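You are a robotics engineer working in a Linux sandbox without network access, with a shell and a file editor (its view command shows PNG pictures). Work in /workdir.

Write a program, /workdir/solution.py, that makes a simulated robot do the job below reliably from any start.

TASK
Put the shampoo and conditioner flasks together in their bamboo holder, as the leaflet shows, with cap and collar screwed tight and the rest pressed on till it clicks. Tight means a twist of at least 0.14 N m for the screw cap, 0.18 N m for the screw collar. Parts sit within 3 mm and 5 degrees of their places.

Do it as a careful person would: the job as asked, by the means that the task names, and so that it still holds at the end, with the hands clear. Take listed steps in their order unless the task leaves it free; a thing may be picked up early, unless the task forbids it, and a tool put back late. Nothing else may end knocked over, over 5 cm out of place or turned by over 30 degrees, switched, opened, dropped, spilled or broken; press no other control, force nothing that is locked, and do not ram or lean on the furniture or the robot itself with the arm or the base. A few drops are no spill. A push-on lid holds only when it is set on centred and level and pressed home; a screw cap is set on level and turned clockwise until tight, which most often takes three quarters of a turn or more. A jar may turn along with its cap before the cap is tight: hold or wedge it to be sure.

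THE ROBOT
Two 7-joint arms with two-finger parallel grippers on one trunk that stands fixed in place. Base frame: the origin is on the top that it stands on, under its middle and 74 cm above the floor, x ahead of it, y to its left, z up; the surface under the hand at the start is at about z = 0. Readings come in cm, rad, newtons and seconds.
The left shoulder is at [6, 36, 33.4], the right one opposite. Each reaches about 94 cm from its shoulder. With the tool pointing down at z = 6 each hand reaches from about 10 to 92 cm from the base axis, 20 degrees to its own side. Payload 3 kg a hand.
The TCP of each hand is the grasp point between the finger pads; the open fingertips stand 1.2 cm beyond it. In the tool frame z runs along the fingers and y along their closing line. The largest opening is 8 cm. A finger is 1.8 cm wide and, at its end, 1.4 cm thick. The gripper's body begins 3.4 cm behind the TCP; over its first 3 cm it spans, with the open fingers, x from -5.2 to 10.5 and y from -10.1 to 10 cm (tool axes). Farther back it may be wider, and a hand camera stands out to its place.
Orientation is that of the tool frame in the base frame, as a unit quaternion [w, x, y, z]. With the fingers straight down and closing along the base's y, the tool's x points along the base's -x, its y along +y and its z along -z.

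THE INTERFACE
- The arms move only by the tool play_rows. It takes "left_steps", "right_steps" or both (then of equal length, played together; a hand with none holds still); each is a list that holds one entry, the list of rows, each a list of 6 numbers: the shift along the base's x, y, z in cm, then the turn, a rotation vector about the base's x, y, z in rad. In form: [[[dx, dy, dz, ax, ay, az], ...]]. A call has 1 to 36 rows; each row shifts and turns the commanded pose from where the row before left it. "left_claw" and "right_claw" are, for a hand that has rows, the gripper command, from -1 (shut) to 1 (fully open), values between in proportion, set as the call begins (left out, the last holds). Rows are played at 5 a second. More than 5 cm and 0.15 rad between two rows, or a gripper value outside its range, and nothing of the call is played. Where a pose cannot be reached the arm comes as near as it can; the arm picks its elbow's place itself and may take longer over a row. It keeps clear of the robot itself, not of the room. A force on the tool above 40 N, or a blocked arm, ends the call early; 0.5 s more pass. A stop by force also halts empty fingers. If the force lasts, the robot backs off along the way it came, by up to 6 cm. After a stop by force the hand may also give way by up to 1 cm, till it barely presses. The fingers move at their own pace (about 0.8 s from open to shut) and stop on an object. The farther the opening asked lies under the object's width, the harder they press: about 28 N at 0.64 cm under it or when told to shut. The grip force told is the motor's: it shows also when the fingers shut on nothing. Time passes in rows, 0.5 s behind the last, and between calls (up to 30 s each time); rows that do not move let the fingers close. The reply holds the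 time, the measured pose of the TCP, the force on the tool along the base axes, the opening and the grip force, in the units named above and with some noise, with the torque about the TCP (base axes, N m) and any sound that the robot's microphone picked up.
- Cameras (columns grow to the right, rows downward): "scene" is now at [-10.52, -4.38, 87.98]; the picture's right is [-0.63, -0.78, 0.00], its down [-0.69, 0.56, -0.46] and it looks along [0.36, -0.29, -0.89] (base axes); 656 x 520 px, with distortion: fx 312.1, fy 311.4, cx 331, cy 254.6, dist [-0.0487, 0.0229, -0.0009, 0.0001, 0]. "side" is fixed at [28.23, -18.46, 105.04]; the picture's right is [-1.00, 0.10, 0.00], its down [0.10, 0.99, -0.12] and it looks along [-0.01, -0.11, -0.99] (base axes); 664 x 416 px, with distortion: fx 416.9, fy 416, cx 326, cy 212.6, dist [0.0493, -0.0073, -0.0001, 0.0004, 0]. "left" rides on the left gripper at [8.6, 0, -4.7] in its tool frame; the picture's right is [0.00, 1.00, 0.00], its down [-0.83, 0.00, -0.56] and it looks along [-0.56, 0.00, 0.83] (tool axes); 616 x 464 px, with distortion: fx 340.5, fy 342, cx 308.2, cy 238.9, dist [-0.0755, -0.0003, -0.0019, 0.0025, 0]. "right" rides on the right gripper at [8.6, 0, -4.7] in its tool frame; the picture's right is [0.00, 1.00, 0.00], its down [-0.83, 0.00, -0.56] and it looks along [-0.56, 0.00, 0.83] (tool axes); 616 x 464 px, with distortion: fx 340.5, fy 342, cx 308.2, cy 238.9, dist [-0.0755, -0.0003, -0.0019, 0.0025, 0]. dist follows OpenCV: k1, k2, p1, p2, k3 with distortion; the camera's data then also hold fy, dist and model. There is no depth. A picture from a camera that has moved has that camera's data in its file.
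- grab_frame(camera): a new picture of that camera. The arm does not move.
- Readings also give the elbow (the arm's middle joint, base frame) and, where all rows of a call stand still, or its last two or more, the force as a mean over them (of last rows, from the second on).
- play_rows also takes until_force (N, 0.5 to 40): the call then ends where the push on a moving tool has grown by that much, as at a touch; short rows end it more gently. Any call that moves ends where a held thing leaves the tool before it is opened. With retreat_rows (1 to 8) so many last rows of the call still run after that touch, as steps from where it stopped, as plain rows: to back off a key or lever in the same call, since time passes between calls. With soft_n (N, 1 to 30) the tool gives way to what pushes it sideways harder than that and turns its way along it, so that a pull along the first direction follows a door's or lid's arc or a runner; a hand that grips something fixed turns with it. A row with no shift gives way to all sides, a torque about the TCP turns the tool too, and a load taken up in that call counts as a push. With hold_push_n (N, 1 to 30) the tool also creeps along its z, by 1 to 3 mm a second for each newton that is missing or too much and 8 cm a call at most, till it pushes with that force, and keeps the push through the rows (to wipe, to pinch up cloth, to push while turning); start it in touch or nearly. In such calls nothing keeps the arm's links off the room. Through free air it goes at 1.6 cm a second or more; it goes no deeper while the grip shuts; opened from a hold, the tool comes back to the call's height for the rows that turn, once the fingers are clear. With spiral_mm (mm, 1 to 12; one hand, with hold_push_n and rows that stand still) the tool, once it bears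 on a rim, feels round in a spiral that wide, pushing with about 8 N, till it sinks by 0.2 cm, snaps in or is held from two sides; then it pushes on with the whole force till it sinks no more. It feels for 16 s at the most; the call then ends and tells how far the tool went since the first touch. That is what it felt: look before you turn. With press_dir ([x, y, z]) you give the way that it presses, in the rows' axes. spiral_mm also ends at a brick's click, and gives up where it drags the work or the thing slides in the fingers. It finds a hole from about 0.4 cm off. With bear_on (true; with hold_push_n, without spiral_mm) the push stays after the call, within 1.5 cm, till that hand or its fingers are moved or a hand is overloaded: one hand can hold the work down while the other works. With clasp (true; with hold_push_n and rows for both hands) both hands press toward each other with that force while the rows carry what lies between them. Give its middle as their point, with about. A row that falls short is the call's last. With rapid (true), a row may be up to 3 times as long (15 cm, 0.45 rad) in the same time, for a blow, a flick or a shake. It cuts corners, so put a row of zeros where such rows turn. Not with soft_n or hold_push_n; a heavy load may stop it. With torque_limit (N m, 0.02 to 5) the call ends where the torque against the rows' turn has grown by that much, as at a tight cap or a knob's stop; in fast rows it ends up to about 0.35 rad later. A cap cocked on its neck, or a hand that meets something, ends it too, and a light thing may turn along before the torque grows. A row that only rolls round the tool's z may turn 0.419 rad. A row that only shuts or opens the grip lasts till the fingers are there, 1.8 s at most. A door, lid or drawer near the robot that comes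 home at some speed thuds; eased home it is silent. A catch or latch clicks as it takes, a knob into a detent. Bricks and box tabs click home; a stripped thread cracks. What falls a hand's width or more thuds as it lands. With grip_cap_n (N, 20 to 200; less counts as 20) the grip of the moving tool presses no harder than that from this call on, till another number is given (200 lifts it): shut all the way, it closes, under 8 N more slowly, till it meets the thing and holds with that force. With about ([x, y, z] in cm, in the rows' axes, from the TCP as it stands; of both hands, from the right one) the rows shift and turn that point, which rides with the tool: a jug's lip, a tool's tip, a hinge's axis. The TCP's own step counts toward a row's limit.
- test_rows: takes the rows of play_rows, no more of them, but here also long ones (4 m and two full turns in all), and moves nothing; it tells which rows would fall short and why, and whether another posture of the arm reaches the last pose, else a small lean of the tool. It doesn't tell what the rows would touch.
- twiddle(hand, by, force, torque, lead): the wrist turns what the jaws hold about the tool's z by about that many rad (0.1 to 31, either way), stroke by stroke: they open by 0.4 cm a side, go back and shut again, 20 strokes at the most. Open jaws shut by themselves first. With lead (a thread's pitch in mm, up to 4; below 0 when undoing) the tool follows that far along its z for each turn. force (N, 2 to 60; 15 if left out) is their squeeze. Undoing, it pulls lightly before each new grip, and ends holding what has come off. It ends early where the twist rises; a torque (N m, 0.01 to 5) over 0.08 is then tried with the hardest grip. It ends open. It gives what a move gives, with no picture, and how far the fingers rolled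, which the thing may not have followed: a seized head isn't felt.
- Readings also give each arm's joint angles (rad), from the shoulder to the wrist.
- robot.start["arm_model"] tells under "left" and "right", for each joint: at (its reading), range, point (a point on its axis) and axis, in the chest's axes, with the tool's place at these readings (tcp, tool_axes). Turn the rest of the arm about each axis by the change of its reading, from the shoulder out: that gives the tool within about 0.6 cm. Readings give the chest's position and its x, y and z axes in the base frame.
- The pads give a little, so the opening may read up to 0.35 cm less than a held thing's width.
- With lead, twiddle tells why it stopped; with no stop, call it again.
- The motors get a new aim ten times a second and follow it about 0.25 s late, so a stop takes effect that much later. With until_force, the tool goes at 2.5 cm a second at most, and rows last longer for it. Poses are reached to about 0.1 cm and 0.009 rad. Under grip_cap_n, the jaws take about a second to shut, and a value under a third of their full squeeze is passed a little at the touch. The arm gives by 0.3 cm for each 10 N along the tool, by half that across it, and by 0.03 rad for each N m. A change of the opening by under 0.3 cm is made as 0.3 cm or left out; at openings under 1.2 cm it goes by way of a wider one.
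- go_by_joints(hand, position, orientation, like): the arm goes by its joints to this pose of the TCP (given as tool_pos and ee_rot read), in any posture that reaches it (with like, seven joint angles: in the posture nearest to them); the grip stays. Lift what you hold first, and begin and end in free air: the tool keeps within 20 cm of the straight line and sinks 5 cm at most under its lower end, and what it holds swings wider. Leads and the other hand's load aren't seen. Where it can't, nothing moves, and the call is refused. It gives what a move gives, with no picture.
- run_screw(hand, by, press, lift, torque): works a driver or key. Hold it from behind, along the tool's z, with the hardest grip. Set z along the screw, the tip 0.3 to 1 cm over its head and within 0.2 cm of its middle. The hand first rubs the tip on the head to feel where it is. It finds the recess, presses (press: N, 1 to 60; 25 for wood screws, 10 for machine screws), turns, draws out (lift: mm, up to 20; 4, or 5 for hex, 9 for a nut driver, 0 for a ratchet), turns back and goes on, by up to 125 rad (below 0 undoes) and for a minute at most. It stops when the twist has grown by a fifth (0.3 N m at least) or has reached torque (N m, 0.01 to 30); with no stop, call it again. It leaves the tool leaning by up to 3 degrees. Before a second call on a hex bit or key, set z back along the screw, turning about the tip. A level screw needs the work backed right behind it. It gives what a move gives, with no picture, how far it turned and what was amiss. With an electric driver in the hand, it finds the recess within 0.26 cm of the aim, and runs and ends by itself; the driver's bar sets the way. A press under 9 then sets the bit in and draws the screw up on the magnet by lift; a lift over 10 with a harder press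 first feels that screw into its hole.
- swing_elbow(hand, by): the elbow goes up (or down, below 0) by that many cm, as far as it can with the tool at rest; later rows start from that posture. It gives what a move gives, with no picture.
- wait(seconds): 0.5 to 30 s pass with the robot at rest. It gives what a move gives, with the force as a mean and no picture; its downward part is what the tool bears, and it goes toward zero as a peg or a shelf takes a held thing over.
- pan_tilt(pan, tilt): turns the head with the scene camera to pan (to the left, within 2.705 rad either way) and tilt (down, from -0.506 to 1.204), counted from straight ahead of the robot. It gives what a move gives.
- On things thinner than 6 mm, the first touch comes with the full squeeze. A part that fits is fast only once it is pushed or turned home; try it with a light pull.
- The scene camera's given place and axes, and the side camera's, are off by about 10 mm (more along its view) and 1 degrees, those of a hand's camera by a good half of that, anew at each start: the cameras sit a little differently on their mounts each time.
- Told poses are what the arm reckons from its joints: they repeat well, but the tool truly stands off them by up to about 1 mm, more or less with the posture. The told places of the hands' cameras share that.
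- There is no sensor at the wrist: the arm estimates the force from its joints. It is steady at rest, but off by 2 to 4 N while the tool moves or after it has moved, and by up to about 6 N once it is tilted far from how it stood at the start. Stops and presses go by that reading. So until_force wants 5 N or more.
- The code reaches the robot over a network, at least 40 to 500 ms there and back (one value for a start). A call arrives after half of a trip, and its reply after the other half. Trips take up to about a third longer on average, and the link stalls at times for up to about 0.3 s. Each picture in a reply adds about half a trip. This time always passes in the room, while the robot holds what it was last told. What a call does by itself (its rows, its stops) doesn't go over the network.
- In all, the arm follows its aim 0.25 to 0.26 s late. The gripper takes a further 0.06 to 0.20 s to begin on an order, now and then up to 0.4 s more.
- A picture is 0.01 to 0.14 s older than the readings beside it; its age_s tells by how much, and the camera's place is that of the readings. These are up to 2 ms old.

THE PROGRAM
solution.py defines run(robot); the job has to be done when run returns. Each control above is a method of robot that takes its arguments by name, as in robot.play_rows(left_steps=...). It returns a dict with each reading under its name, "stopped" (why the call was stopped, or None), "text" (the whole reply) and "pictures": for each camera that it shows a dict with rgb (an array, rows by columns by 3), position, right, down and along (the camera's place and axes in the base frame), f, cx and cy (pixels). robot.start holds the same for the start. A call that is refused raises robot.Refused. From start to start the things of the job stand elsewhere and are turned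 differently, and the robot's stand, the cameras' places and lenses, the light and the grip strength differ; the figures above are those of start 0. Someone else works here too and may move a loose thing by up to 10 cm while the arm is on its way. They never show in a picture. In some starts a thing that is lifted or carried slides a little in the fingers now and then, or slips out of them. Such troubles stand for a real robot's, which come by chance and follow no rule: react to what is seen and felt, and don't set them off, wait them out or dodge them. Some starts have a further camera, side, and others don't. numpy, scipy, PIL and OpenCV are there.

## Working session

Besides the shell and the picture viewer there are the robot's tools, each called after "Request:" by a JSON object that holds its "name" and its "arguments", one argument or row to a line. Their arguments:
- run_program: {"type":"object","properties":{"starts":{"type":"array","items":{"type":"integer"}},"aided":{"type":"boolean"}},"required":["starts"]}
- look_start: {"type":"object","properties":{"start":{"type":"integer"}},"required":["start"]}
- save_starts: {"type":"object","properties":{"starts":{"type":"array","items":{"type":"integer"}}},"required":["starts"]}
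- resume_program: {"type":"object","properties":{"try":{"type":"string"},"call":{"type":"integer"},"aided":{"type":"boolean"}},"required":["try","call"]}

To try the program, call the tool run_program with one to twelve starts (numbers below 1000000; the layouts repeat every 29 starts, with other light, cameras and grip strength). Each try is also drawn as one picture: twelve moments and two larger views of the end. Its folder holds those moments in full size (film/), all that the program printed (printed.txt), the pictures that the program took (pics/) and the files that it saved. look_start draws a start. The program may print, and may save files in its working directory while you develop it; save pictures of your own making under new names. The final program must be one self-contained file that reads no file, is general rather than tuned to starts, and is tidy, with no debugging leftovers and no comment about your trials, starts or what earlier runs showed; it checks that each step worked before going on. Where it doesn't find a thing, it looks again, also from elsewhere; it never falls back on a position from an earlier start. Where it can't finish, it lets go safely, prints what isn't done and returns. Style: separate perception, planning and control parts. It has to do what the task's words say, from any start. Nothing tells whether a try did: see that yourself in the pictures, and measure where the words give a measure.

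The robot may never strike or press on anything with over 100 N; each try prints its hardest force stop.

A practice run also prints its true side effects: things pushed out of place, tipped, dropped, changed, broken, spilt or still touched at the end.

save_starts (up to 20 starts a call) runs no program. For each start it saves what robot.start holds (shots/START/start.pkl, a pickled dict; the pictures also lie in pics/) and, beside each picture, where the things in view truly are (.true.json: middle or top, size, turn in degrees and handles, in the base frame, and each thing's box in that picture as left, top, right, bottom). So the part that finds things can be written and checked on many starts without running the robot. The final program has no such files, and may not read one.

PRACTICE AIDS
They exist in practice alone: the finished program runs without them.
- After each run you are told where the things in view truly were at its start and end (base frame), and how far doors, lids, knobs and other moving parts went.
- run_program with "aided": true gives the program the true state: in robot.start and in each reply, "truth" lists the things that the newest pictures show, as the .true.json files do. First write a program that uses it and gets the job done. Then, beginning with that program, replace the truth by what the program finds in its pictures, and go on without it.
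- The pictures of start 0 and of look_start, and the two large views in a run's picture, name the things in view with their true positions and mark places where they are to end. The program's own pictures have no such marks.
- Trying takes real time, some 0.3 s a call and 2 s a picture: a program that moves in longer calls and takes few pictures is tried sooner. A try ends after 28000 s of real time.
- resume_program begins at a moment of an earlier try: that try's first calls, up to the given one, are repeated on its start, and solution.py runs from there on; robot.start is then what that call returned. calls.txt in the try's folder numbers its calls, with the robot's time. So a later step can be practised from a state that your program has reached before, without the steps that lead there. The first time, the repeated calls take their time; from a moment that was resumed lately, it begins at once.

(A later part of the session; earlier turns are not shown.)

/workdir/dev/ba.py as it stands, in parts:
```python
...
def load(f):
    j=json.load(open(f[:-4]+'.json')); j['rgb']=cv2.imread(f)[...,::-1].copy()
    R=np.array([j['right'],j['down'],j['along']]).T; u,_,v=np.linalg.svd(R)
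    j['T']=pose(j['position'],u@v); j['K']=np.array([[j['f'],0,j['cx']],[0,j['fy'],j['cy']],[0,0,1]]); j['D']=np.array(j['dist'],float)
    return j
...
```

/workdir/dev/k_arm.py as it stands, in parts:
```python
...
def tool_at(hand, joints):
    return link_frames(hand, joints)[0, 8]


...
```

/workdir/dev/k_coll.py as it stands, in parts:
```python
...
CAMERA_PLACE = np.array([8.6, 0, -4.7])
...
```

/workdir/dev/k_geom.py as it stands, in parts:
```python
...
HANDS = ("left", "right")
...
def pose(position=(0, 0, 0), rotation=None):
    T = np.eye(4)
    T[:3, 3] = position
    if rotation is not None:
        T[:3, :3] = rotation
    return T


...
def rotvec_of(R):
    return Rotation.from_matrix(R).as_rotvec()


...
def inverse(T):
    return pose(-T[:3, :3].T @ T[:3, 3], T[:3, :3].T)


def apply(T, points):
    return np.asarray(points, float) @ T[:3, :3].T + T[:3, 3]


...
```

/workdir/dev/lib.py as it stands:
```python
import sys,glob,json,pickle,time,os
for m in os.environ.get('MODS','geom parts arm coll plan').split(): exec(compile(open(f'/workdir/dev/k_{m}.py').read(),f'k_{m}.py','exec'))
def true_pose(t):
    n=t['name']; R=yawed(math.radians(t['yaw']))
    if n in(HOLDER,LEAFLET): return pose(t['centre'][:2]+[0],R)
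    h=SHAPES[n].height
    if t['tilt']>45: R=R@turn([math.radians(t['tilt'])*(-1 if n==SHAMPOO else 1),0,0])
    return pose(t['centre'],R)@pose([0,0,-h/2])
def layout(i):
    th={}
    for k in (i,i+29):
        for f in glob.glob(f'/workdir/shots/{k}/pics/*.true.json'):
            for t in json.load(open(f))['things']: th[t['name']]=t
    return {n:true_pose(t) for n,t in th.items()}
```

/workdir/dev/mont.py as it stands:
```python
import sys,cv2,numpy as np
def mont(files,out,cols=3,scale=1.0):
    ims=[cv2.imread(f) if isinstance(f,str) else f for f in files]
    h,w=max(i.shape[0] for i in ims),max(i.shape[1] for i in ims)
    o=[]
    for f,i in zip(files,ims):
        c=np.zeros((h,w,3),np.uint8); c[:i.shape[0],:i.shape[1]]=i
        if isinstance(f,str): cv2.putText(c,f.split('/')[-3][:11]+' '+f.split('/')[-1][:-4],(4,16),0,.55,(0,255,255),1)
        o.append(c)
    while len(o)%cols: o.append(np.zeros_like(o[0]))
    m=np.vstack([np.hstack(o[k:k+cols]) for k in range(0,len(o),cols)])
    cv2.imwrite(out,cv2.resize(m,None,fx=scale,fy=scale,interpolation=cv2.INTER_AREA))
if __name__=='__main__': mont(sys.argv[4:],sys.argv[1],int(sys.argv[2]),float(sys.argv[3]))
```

View /tmp/m1.png

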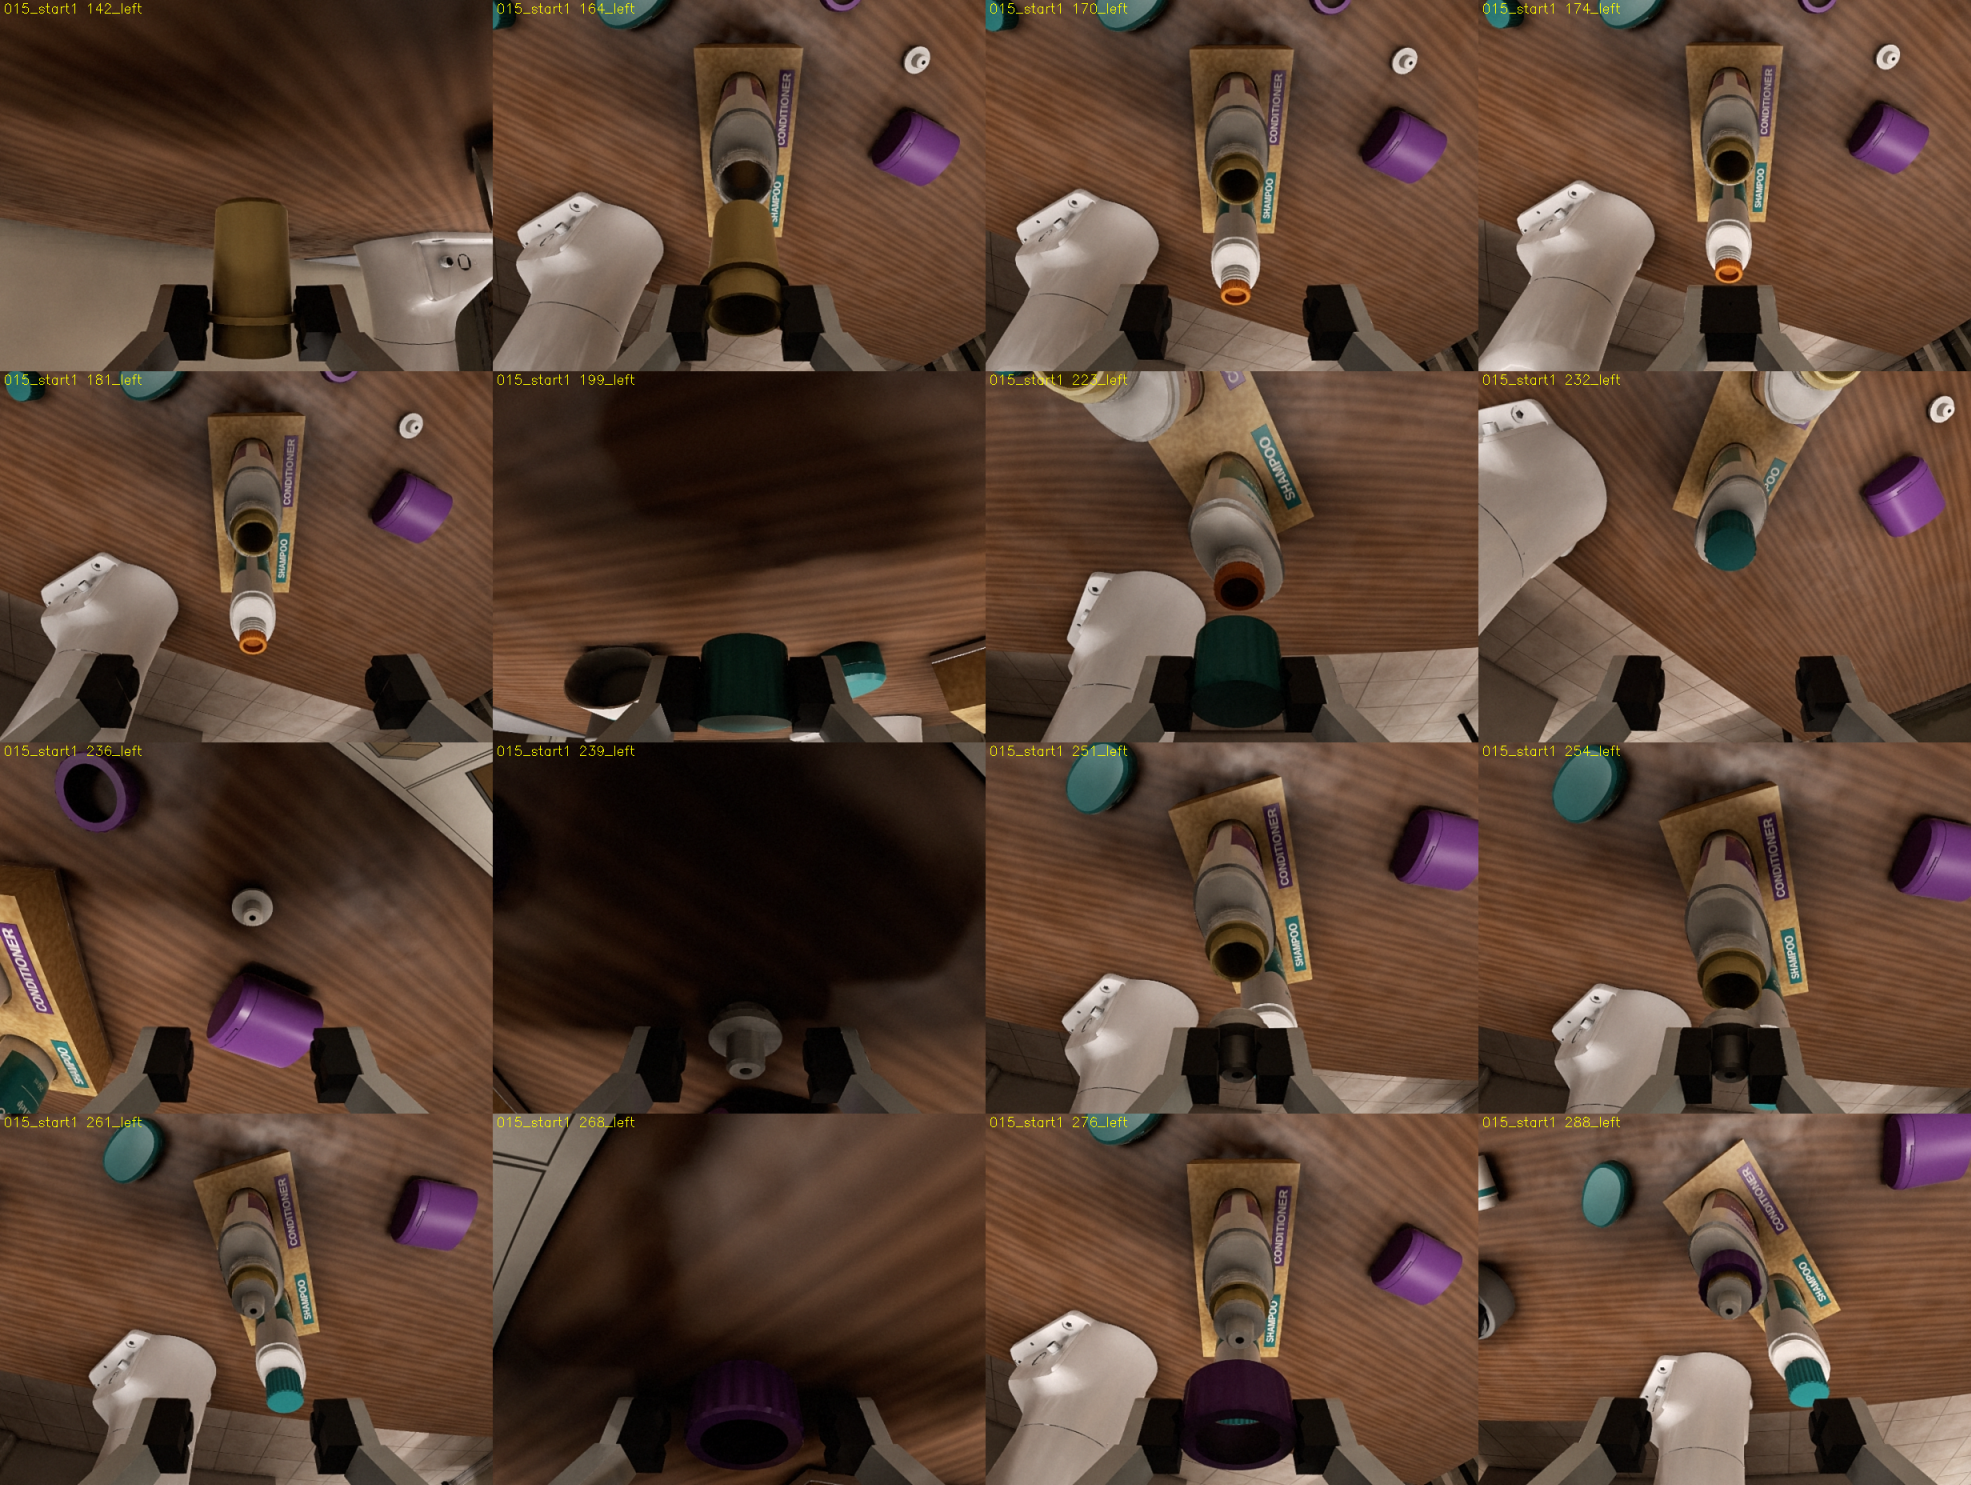

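View /tmp/m2.png

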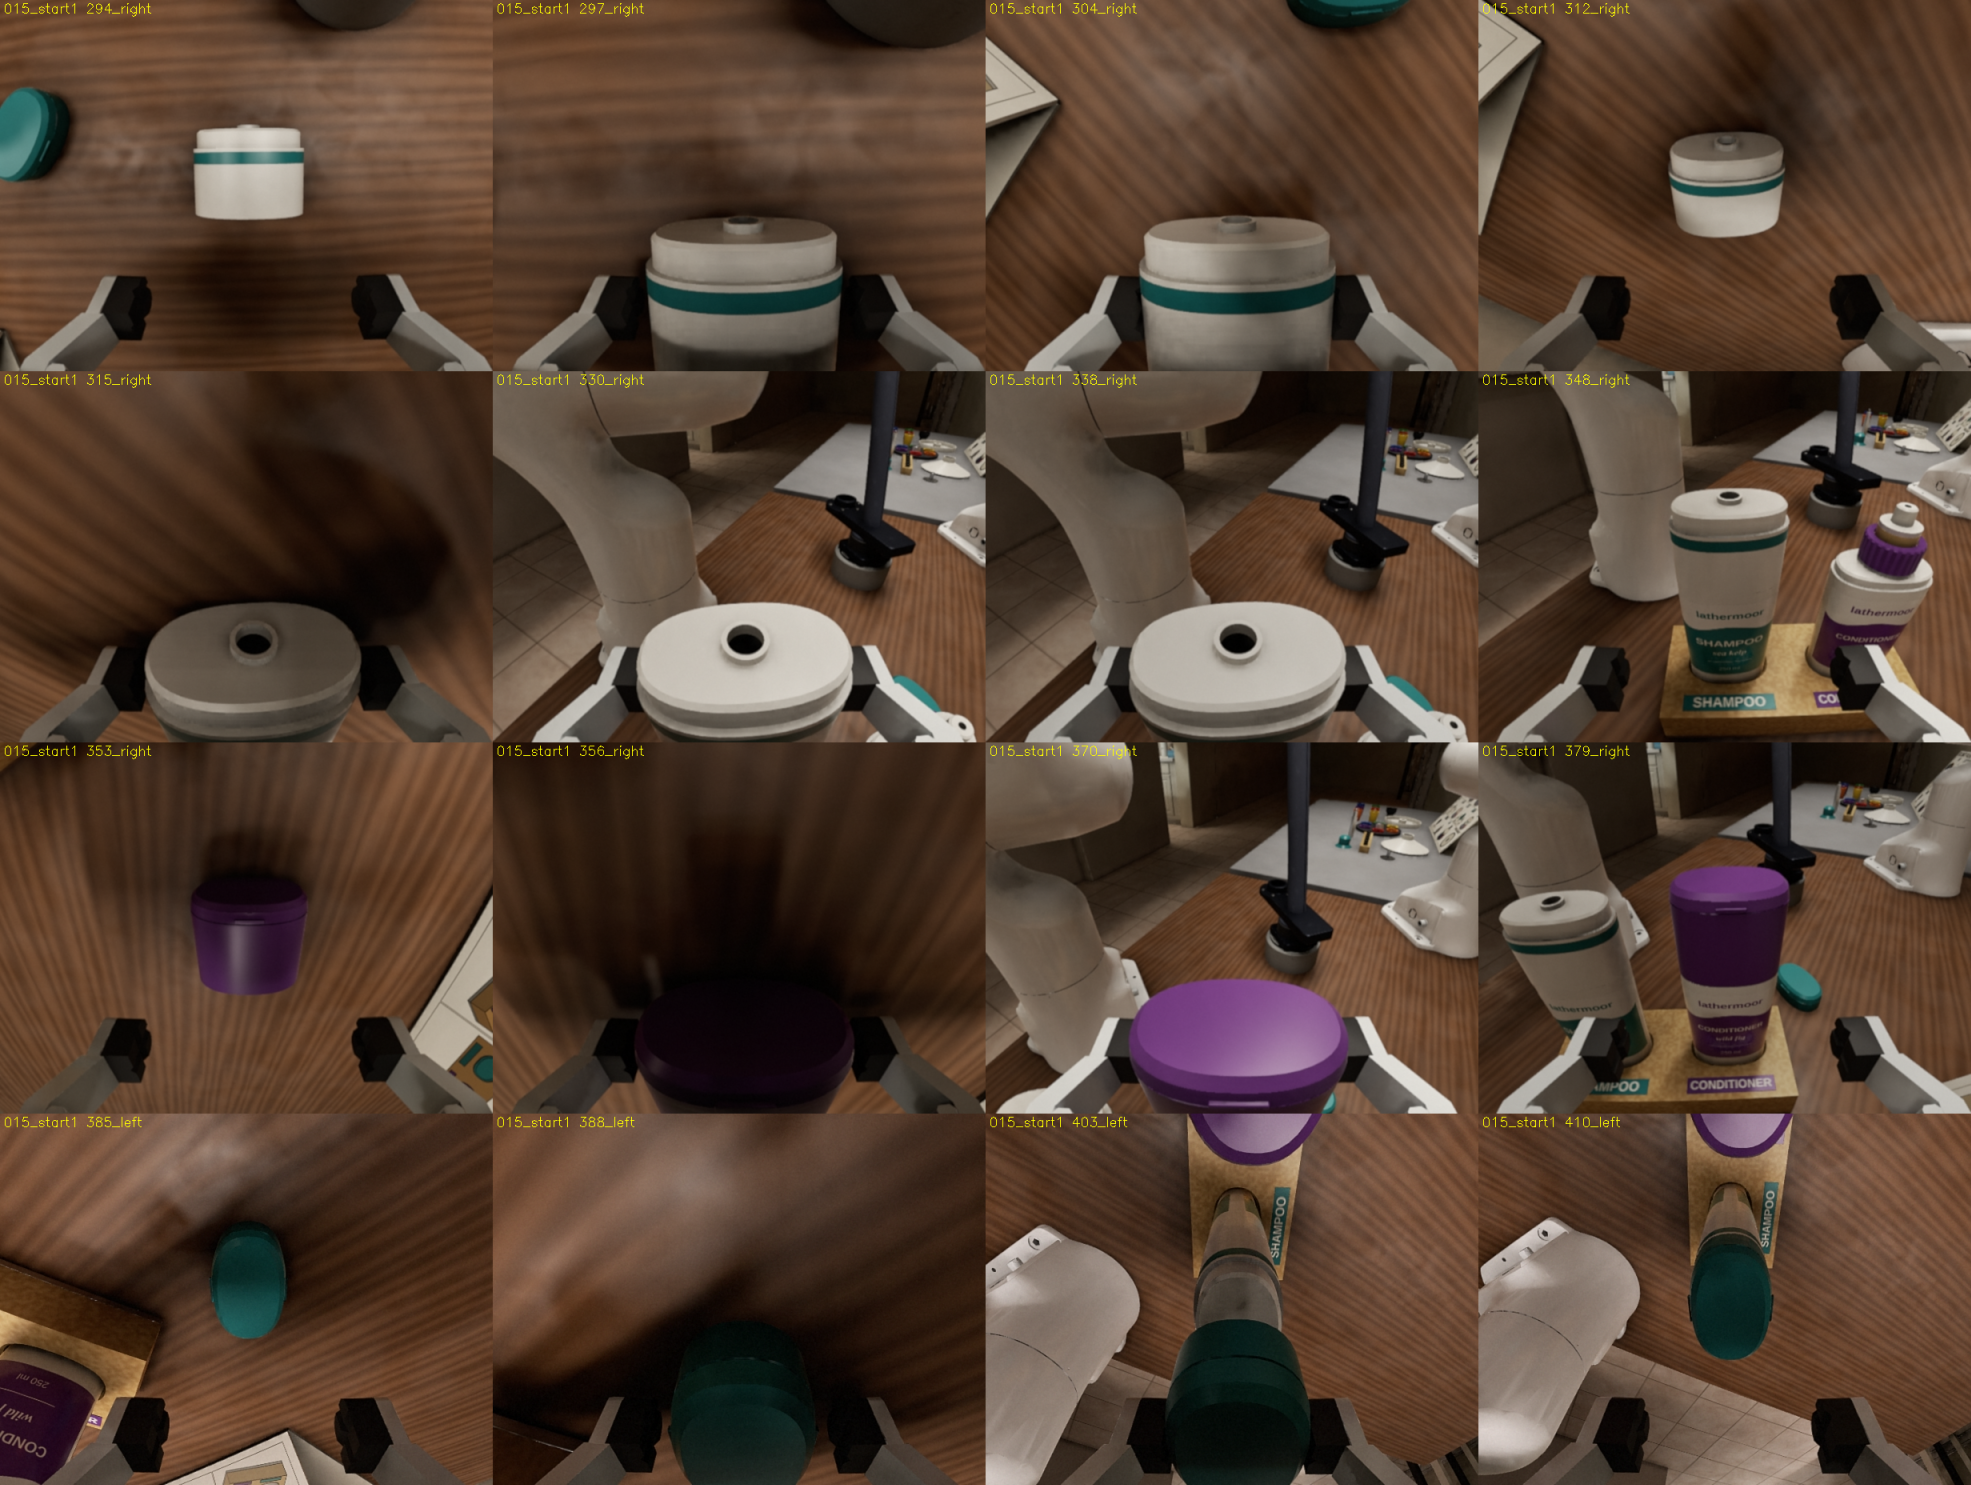

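```bash
cd /workdir; cat dev/ba.py | head -40; python3 - <<'E'
import pickle,numpy as np,sys
exec(open('dev/lib.py').read())
for n in (0,1,2,3,7,12):
    s=pickle.load(open(f'shots/{n}/start.pkl','rb'))
    for h in HANDS:
        p=s['pictures'][h]; w,x,y,z=s[h+'_ee_rot']; T=pose(s[h+'_tool_pos'],Rotation.from_quat([x,y,z,w]).as_matrix())
        M=inverse(T)@pose(p['position'],np.c_[p['right'],p['down'],p['along']]); print(n,h,M[:3,3].round(2),M[:3,2].round(3),p['rgb'].shape,p['f'],p['cx'],p['cy'],p['dist'])
    p=s['pictures']['scene']; print('  scene',p['rgb'].shape,p['f'],p['position'],s['head pan, tilt'],p['dist'])
E
python3 dev/mont.py /tmp/m1.png 6 .5 $(for i in $(seq 0 28); do echo shots/$i/pics/000_scene.png; done)
```

```text
import sys,glob,json,itertools
exec(open('dev/k_geom.py').read())
def load(f):
    j=json.load(open(f[:-4]+'.json')); j['rgb']=cv2.imread(f)[...,::-1].copy()
    R=np.array([j['right'],j['down'],j['along']]).T; u,_,v=np.linalg.svd(R)
    j['T']=pose(j['position'],u@v); j['K']=np.array([[j['f'],0,j['cx']],[0,j['fy'],j['cy']],[0,0,1]]); j['D']=np.array(j['dist'],float)
    return j
def calib(P):
    sift=cv2.SIFT_create(3000,contrastThreshold=0.015); F=[]
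    for p in P:
        m=np.full(p['rgb'].shape[:2],255,np.uint8); m[335:,:190]=0; m[335:,425:]=0
        k,d=sift.detectAndCompute(cv2.cvtColor(p['rgb'],cv2.COLOR_RGB2GRAY),m)
        x=cv2.undistortPoints(np.array([a.pt for a in k])[:,None]-0.25,p['K'],p['D'])[:,0]; F.append((unit(np.c_[x,np.ones(len(x))]),d))
    M=[]
    for i,j in itertools.combinations(range(len(P)),2):
        if np.linalg.norm(P[i]['T'][:3,3]-P[j]['T'][:3,3])<4: continue
        mm=[a for a,b in cv2.BFMatcher().knnMatch(F[i][1],F[j][1],k=2) if a.distance<0.7*b.distance]
        if len(mm)>=5: M.append((i,j,F[i][0][[a.queryIdx for a in mm]],F[j][0][[a.trainIdx for a in mm]]))
    def res(x):
        D=pose(x[:3],turn(x[3:6])); out=[]
        for i,j,a,b in M:
            A,B=P[i]['T']@D,P[j]['T']@D; ra,rb=a@A[:3,:3].T,b@B[:3,:3].T; t=unit(B[:3,3]-A[:3,3])
            out.append((np.cross(ra,rb)@t)/np.sqrt((np.cross(ra,t)**2).sum(1)+(np.cross(rb,t)**2).sum(1))*340)
        return np.concatenate(out)
    x=np.zeros(6)
    for s in (8,3,1,0.5): x=least_squares(res,x,loss='cauchy',f_scale=s).x
    r=res(x); print(len(r),(abs(r)<1.5).sum(),np.median(abs(r[abs(r)<3])),x)
    return pose(x[:3],turn(x[3:6]))
if __name__=='__main__':
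    P=[load(f) for f in sorted(glob.glob(sys.argv[1]+'/pics/*_right.png'))[1:25]]
    np.save('/tmp/D0.npy',calib(P)); calib(P[:12]); calib(P[12:])
    calib([load(f) for f in sorted(glob.glob('runs/004_start0/pics/*_right.png'))[1:]]+P)
0 left [ 8.54  0.03 -4.69] [-0.563 -0.001  0.826] (464, 616, 3) 340.5 308.2 238.9 [-0.0755 -0.0003 -0.0019  0.0025  0.    ]
0 right [ 8.46  0.06 -4.76] [-0.563 -0.     0.826] (464, 616, 3) 340.5 308.2 238.9 [-0.0755 -0.0003 -0.0019  0.0025  0.    ]
  scene (520, 656, 3) 312.1 [-10.52  -4.38  87.98] [-0.675, 1.098] [-0.0487  0.0229 -0.0009  0.0001  0.    ]
1 left [ 8.51  0.06 -4.66] [-0.563 -0.     0.826] (464, 616, 3) 340.5 308.2 238.9 [-0.0755 -0.0003 -0.0019  0.0025  0.    ]
1 right [ 8.39  0.09 -4.75] [-0.562  0.     0.827] (464, 616, 3) 340.5 308.2 238.9 [-0.0755 -0.0003 -0.0019  0.0025  0.    ]
  scene (520, 656, 3) 267.6 [-9.64 -4.27 88.58] [-0.59, 1.016] [-0.0487  0.0229 -0.0009  0.0001  0.    ]
2 left [ 8.53 -0.08 -4.71] [-0.561  0.001  0.828] (464, 616, 3) 340.5 308.2 238.9 [-0.0755 -0.0003 -0.0019  0.0025  0.    ]
2 right [ 8.47 -0.1  -4.74] [-0.561 -0.     0.828] (464, 616, 3) 340.5 308.2 238.9 [-0.0755 -0.0003 -0.0019  0.0025  0.    ]
  scene (520, 656, 3) 325.2 [-9.16  3.21 88.48] [0.438, 1.03] [-0.0487  0.0229 -0.0009  0.0001  0.    ]
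3 left [ 8.63 -0.05 -4.69] [-0.562 -0.     0.827] (464, 616, 3) 340.5 308.2 238.9 [-0.0755 -0.0003 -0.0019  0.0025  0.    ]
3 right [ 8.67 -0.08 -4.78] [-0.562  0.     0.827] (464, 616, 3) 340.5 308.2 238.9 [-0.0755 -0.0003 -0.0019  0.0025  0.    ]
  scene (520, 656, 3) 296.7 [-9.66  3.9  88.37] [0.552, 1.044] [-0.0487  0.0229 -0.0009  0.0001  0.    ]
7 left [ 8.62 -0.04 -4.67] [-0.561  0.001  0.828] (464, 616, 3) 340.5 308.2 238.9 [-0.0755 -0.0003 -0.0019  0.0025  0.    ]
7 right [ 8.68 -0.13 -4.74] [-0.562  0.     0.827] (464, 616, 3) 340.5 308.2 238.9 [-0.0755 -0.0003 -0.0019  0.0025  0.    ]
  scene (520, 656, 3) 322.7 [-9.56 -2.62 87.94] [-0.387, 1.105] [-0.0487  0.0229 -0.0009  0.0001  0.    ]
12 left [ 8.58  0.08 -4.71] [-0.563 -0.001  0.826] (464, 616, 3) 340.5 308.2 238.9 [-0.0755 -0.0003 -0.0019  0.0025  0.    ]
12 right [ 8.66  0.14 -4.71] [-0.563  0.     0.826] (464, 616, 3) 340.5 308.2 238.9 [-0.0755 -0.0003 -0.0019  0.0025  0.    ]
  scene (520, 656, 3) 350.9 [-10.14  -3.44  87.81] [-0.531, 1.124] [-0.0487  0.0229 -0.0009  0.0001  0.    ]
```

View /tmp/m1.png

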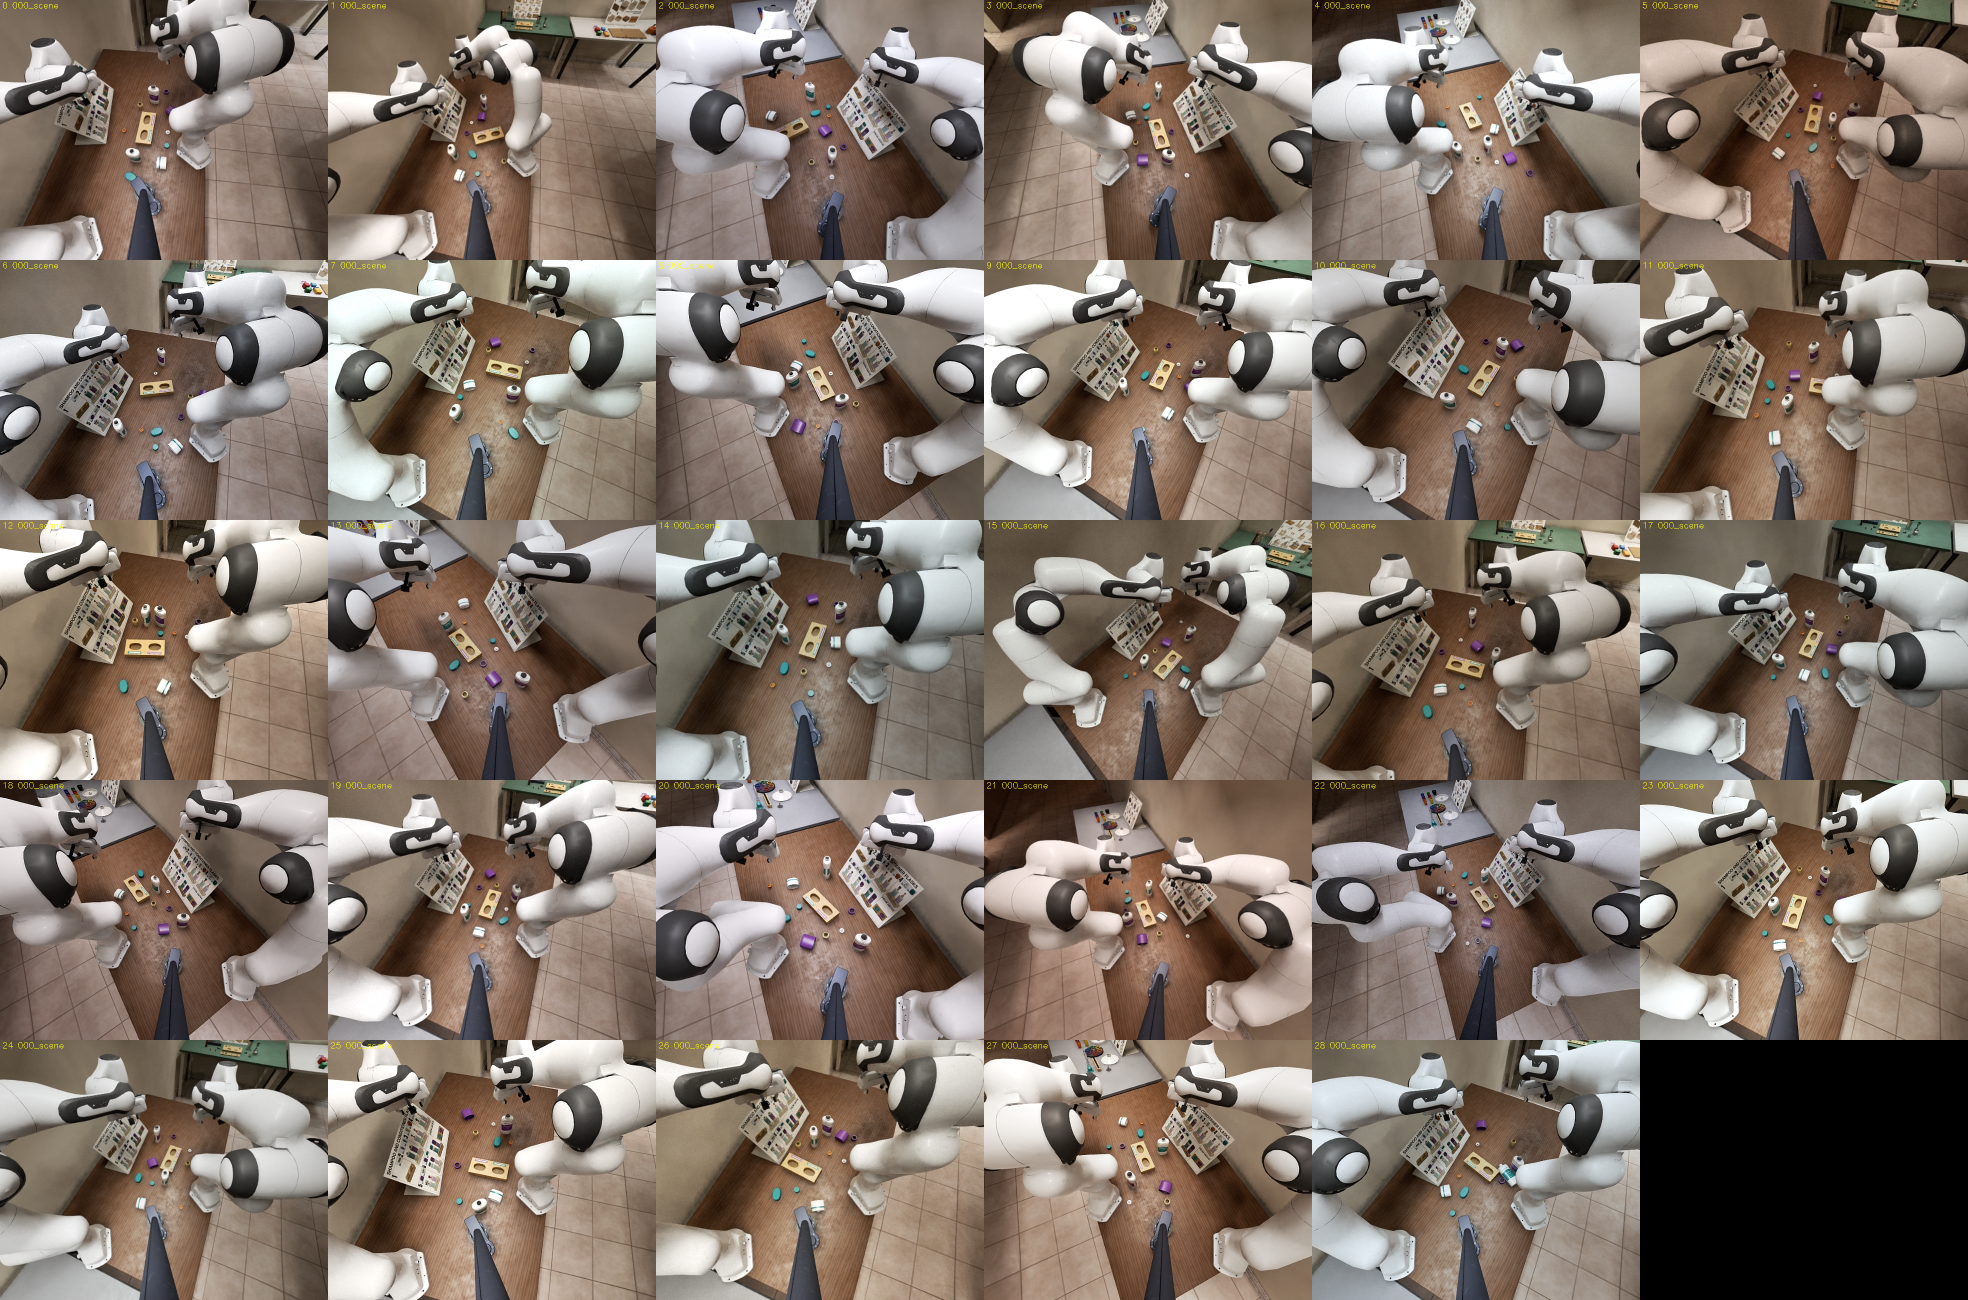

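```bash
cd /workdir; cat > dev/data.py <<'E'
"""views of aided runs, with their pictures"""
import json,glob
def load_run(d):
    V=json.load(open(f'/workdir/runs/{d}/views.json')); F=[f for f in sorted(glob.glob(f'/workdir/runs/{d}/pics/*.png'),key=lambda f:int(f.split('/')[-1].split('_')[0])) if '/000_' not in f]
    for v,f in zip(V,F):
        assert f.endswith(v['camera']+'.png'),(f,v['camera'])
        v['file']=f; v['tool']=None if v['tool'] is None else np.array(v['tool']); v['poses']={n:np.array(T) for n,T in v['poses'].items()}
        v['joints']={h:np.array(q) for h,q in v['joints'].items()}
    return V
def picture_of(v): return dict(v['picture'],rgb=cv2.imread(v['file'])[...,::-1].copy())
RUNS=[f'015_start{n}' for n in (1,11,15,22,35,67)]
E
python3 - <<'E'
exec(open('dev/lib.py').read()); exec(open('dev/data.py').read())
np.set_printoptions(suppress=True,linewidth=150)
for d in RUNS[:3]:
  V=load_run(d)
  for h in HANDS:
    M=np.array([np.r_[(lambda M:np.r_[M[:3,3],rotvec_of(M[:3,:3])])(inverse(v['tool'])@pose(v['picture']['position'],np.c_[v['picture']['right'],v['picture']['down'],v['picture']['along']]))] for v in V if v['camera']==h])
    print(d,h,len(M),M.mean(0).round(3),M.std(0).round(3))
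    if d==RUNS[0]: print(M[:12,:3].round(2).T)
E
```

```text
015_start1 left 43 [ 8.617  0.022 -4.689 -0.467 -0.468  1.521] [0.05  0.051 0.022 0.001 0.001 0.001]
[[ 8.64  8.57  8.5   8.58  8.54  8.53  8.67  8.62  8.55  8.53  8.67  8.65]
 [-0.01 -0.12  0.06  0.07  0.08  0.08  0.07  0.08 -0.04 -0.06  0.01  0.02]
 [-4.69 -4.66 -4.73 -4.69 -4.7  -4.67 -4.69 -4.68 -4.69 -4.69 -4.69 -4.7 ]]
015_start1 right 21 [ 8.518  0.018 -4.822 -0.468 -0.467  1.52 ] [0.097 0.132 0.042 0.001 0.001 0.001]
[[ 8.37  8.72  8.75  8.44  8.48  8.47  8.48  8.49  8.4   8.38  8.45  8.49]
 [ 0.01 -0.11  0.11 -0.09  0.1   0.11 -0.11 -0.11  0.   -0.03 -0.13 -0.18]
 [-4.9  -4.79 -4.79 -4.82 -4.86 -4.88 -4.84 -4.85 -4.83 -4.84 -4.8  -4.78]]
015_start11 left 53 [ 8.58  -0.036 -4.692 -0.468 -0.467  1.519] [0.041 0.048 0.032 0.001 0.001 0.001]
015_start11 right 23 [ 8.608  0.047 -4.709 -0.467 -0.468  1.519] [0.095 0.125 0.047 0.001 0.001 0.001]
015_start15 left 57 [ 8.553  0.004 -4.702 -0.467 -0.468  1.52 ] [0.043 0.031 0.024 0.001 0.001 0.001]
015_start15 right 11 [ 8.59   0.012 -4.69  -0.468 -0.468  1.52 ] [0.089 0.084 0.036 0.002 0.002 0.001]
```

```bash
cd /workdir; python3 - <<'E'
exec(open('dev/lib.py').read()); exec(open('dev/data.py').read())
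np.set_printoptions(suppress=True,linewidth=170)
for d in RUNS:
  V=load_run(d)
  for h in HANDS:
    W=[v for v in V if v['camera']==h]
    if not W: continue
    D=np.array([np.array(v['picture']['position'])-apply(v['tool'],CAMERA_PLACE) for v in W])
    F=np.array([np.array(v['picture']['position'])-apply(tool_at(h,v['joints'][h]),CAMERA_PLACE) for v in W])
    G=np.array([v['tool'][:3,3]-tool_at(h,v['joints'][h])[:3,3] for v in W])
    print(d,h,len(W),'cam-tool',D.mean(0).round(2),D.std(0).round(3),'cam-fk',F.mean(0).round(2),F.std(0).round(3),'tool-fk',G.mean(0).round(2),G.std(0).round(3))
E
```

```text
015_start1 left 43 cam-tool [ 0.06  0.03 -0.01] [0.021 0.021 0.017] cam-fk [ 0.07  0.04 -0.01] [0.043 0.034 0.04 ] tool-fk [-0.    0.01  0.01] [0.044 0.028 0.043]
015_start1 right 21 cam-tool [0.18 0.12 0.03] [0.029 0.027 0.026] cam-fk [0.19 0.12 0.03] [0.035 0.042 0.034] tool-fk [0.02 0.   0.01] [0.027 0.039 0.025]
015_start11 left 53 cam-tool [-0.06  0.03 -0.01] [0.023 0.027 0.031] cam-fk [-0.07  0.04 -0.01] [0.041 0.038 0.055] tool-fk [-0.01  0.    0.  ] [0.043 0.037 0.045]
015_start11 right 23 cam-tool [-0.12  0.11  0.03] [0.018 0.033 0.026] cam-fk [-0.12  0.1   0.04] [0.036 0.06  0.031] tool-fk [ 0.   -0.01  0.01] [0.025 0.04  0.027]
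015_start15 left 57 cam-tool [-0.   -0.06  0.  ] [0.022 0.025 0.024] cam-fk [-0.01 -0.06  0.  ] [0.046 0.033 0.04 ] tool-fk [-0.01  0.    0.  ] [0.048 0.032 0.037]
015_start15 right 11 cam-tool [-0.01 -0.12  0.03] [0.028 0.018 0.024] cam-fk [-0.01 -0.11  0.03] [0.034 0.037 0.035] tool-fk [-0.01  0.01  0.  ] [0.02  0.033 0.023]
015_start22 left 29 cam-tool [-0.06  0.04 -0.03] [0.028 0.026 0.024] cam-fk [-0.07  0.04 -0.02] [0.05  0.038 0.046] tool-fk [-0.01 -0.    0.  ] [0.042 0.032 0.034]
015_start22 right 41 cam-tool [-0.17  0.1   0.05] [0.025 0.028 0.027] cam-fk [-0.17  0.1   0.05] [0.055 0.045 0.044] tool-fk [-0.01  0.    0.  ] [0.054 0.036 0.038]
015_start35 left 48 cam-tool [ 0.02 -0.06 -0.  ] [0.031 0.024 0.029] cam-fk [ 0.02 -0.07  0.01] [0.058 0.044 0.041] tool-fk [0.   0.   0.01] [0.055 0.045 0.042]
015_start35 right 20 cam-tool [ 0.05 -0.14  0.03] [0.023 0.027 0.022] cam-fk [ 0.06 -0.15  0.03] [0.041 0.035 0.041] tool-fk [ 0.   -0.01  0.  ] [0.035 0.036 0.038]
015_start67 left 26 cam-tool [-0.04 -0.03 -0.05] [0.034 0.026 0.021] cam-fk [-0.03 -0.02 -0.03] [0.059 0.042 0.045] tool-fk [ 0.02 -0.    0.02] [0.045 0.037 0.046]
```

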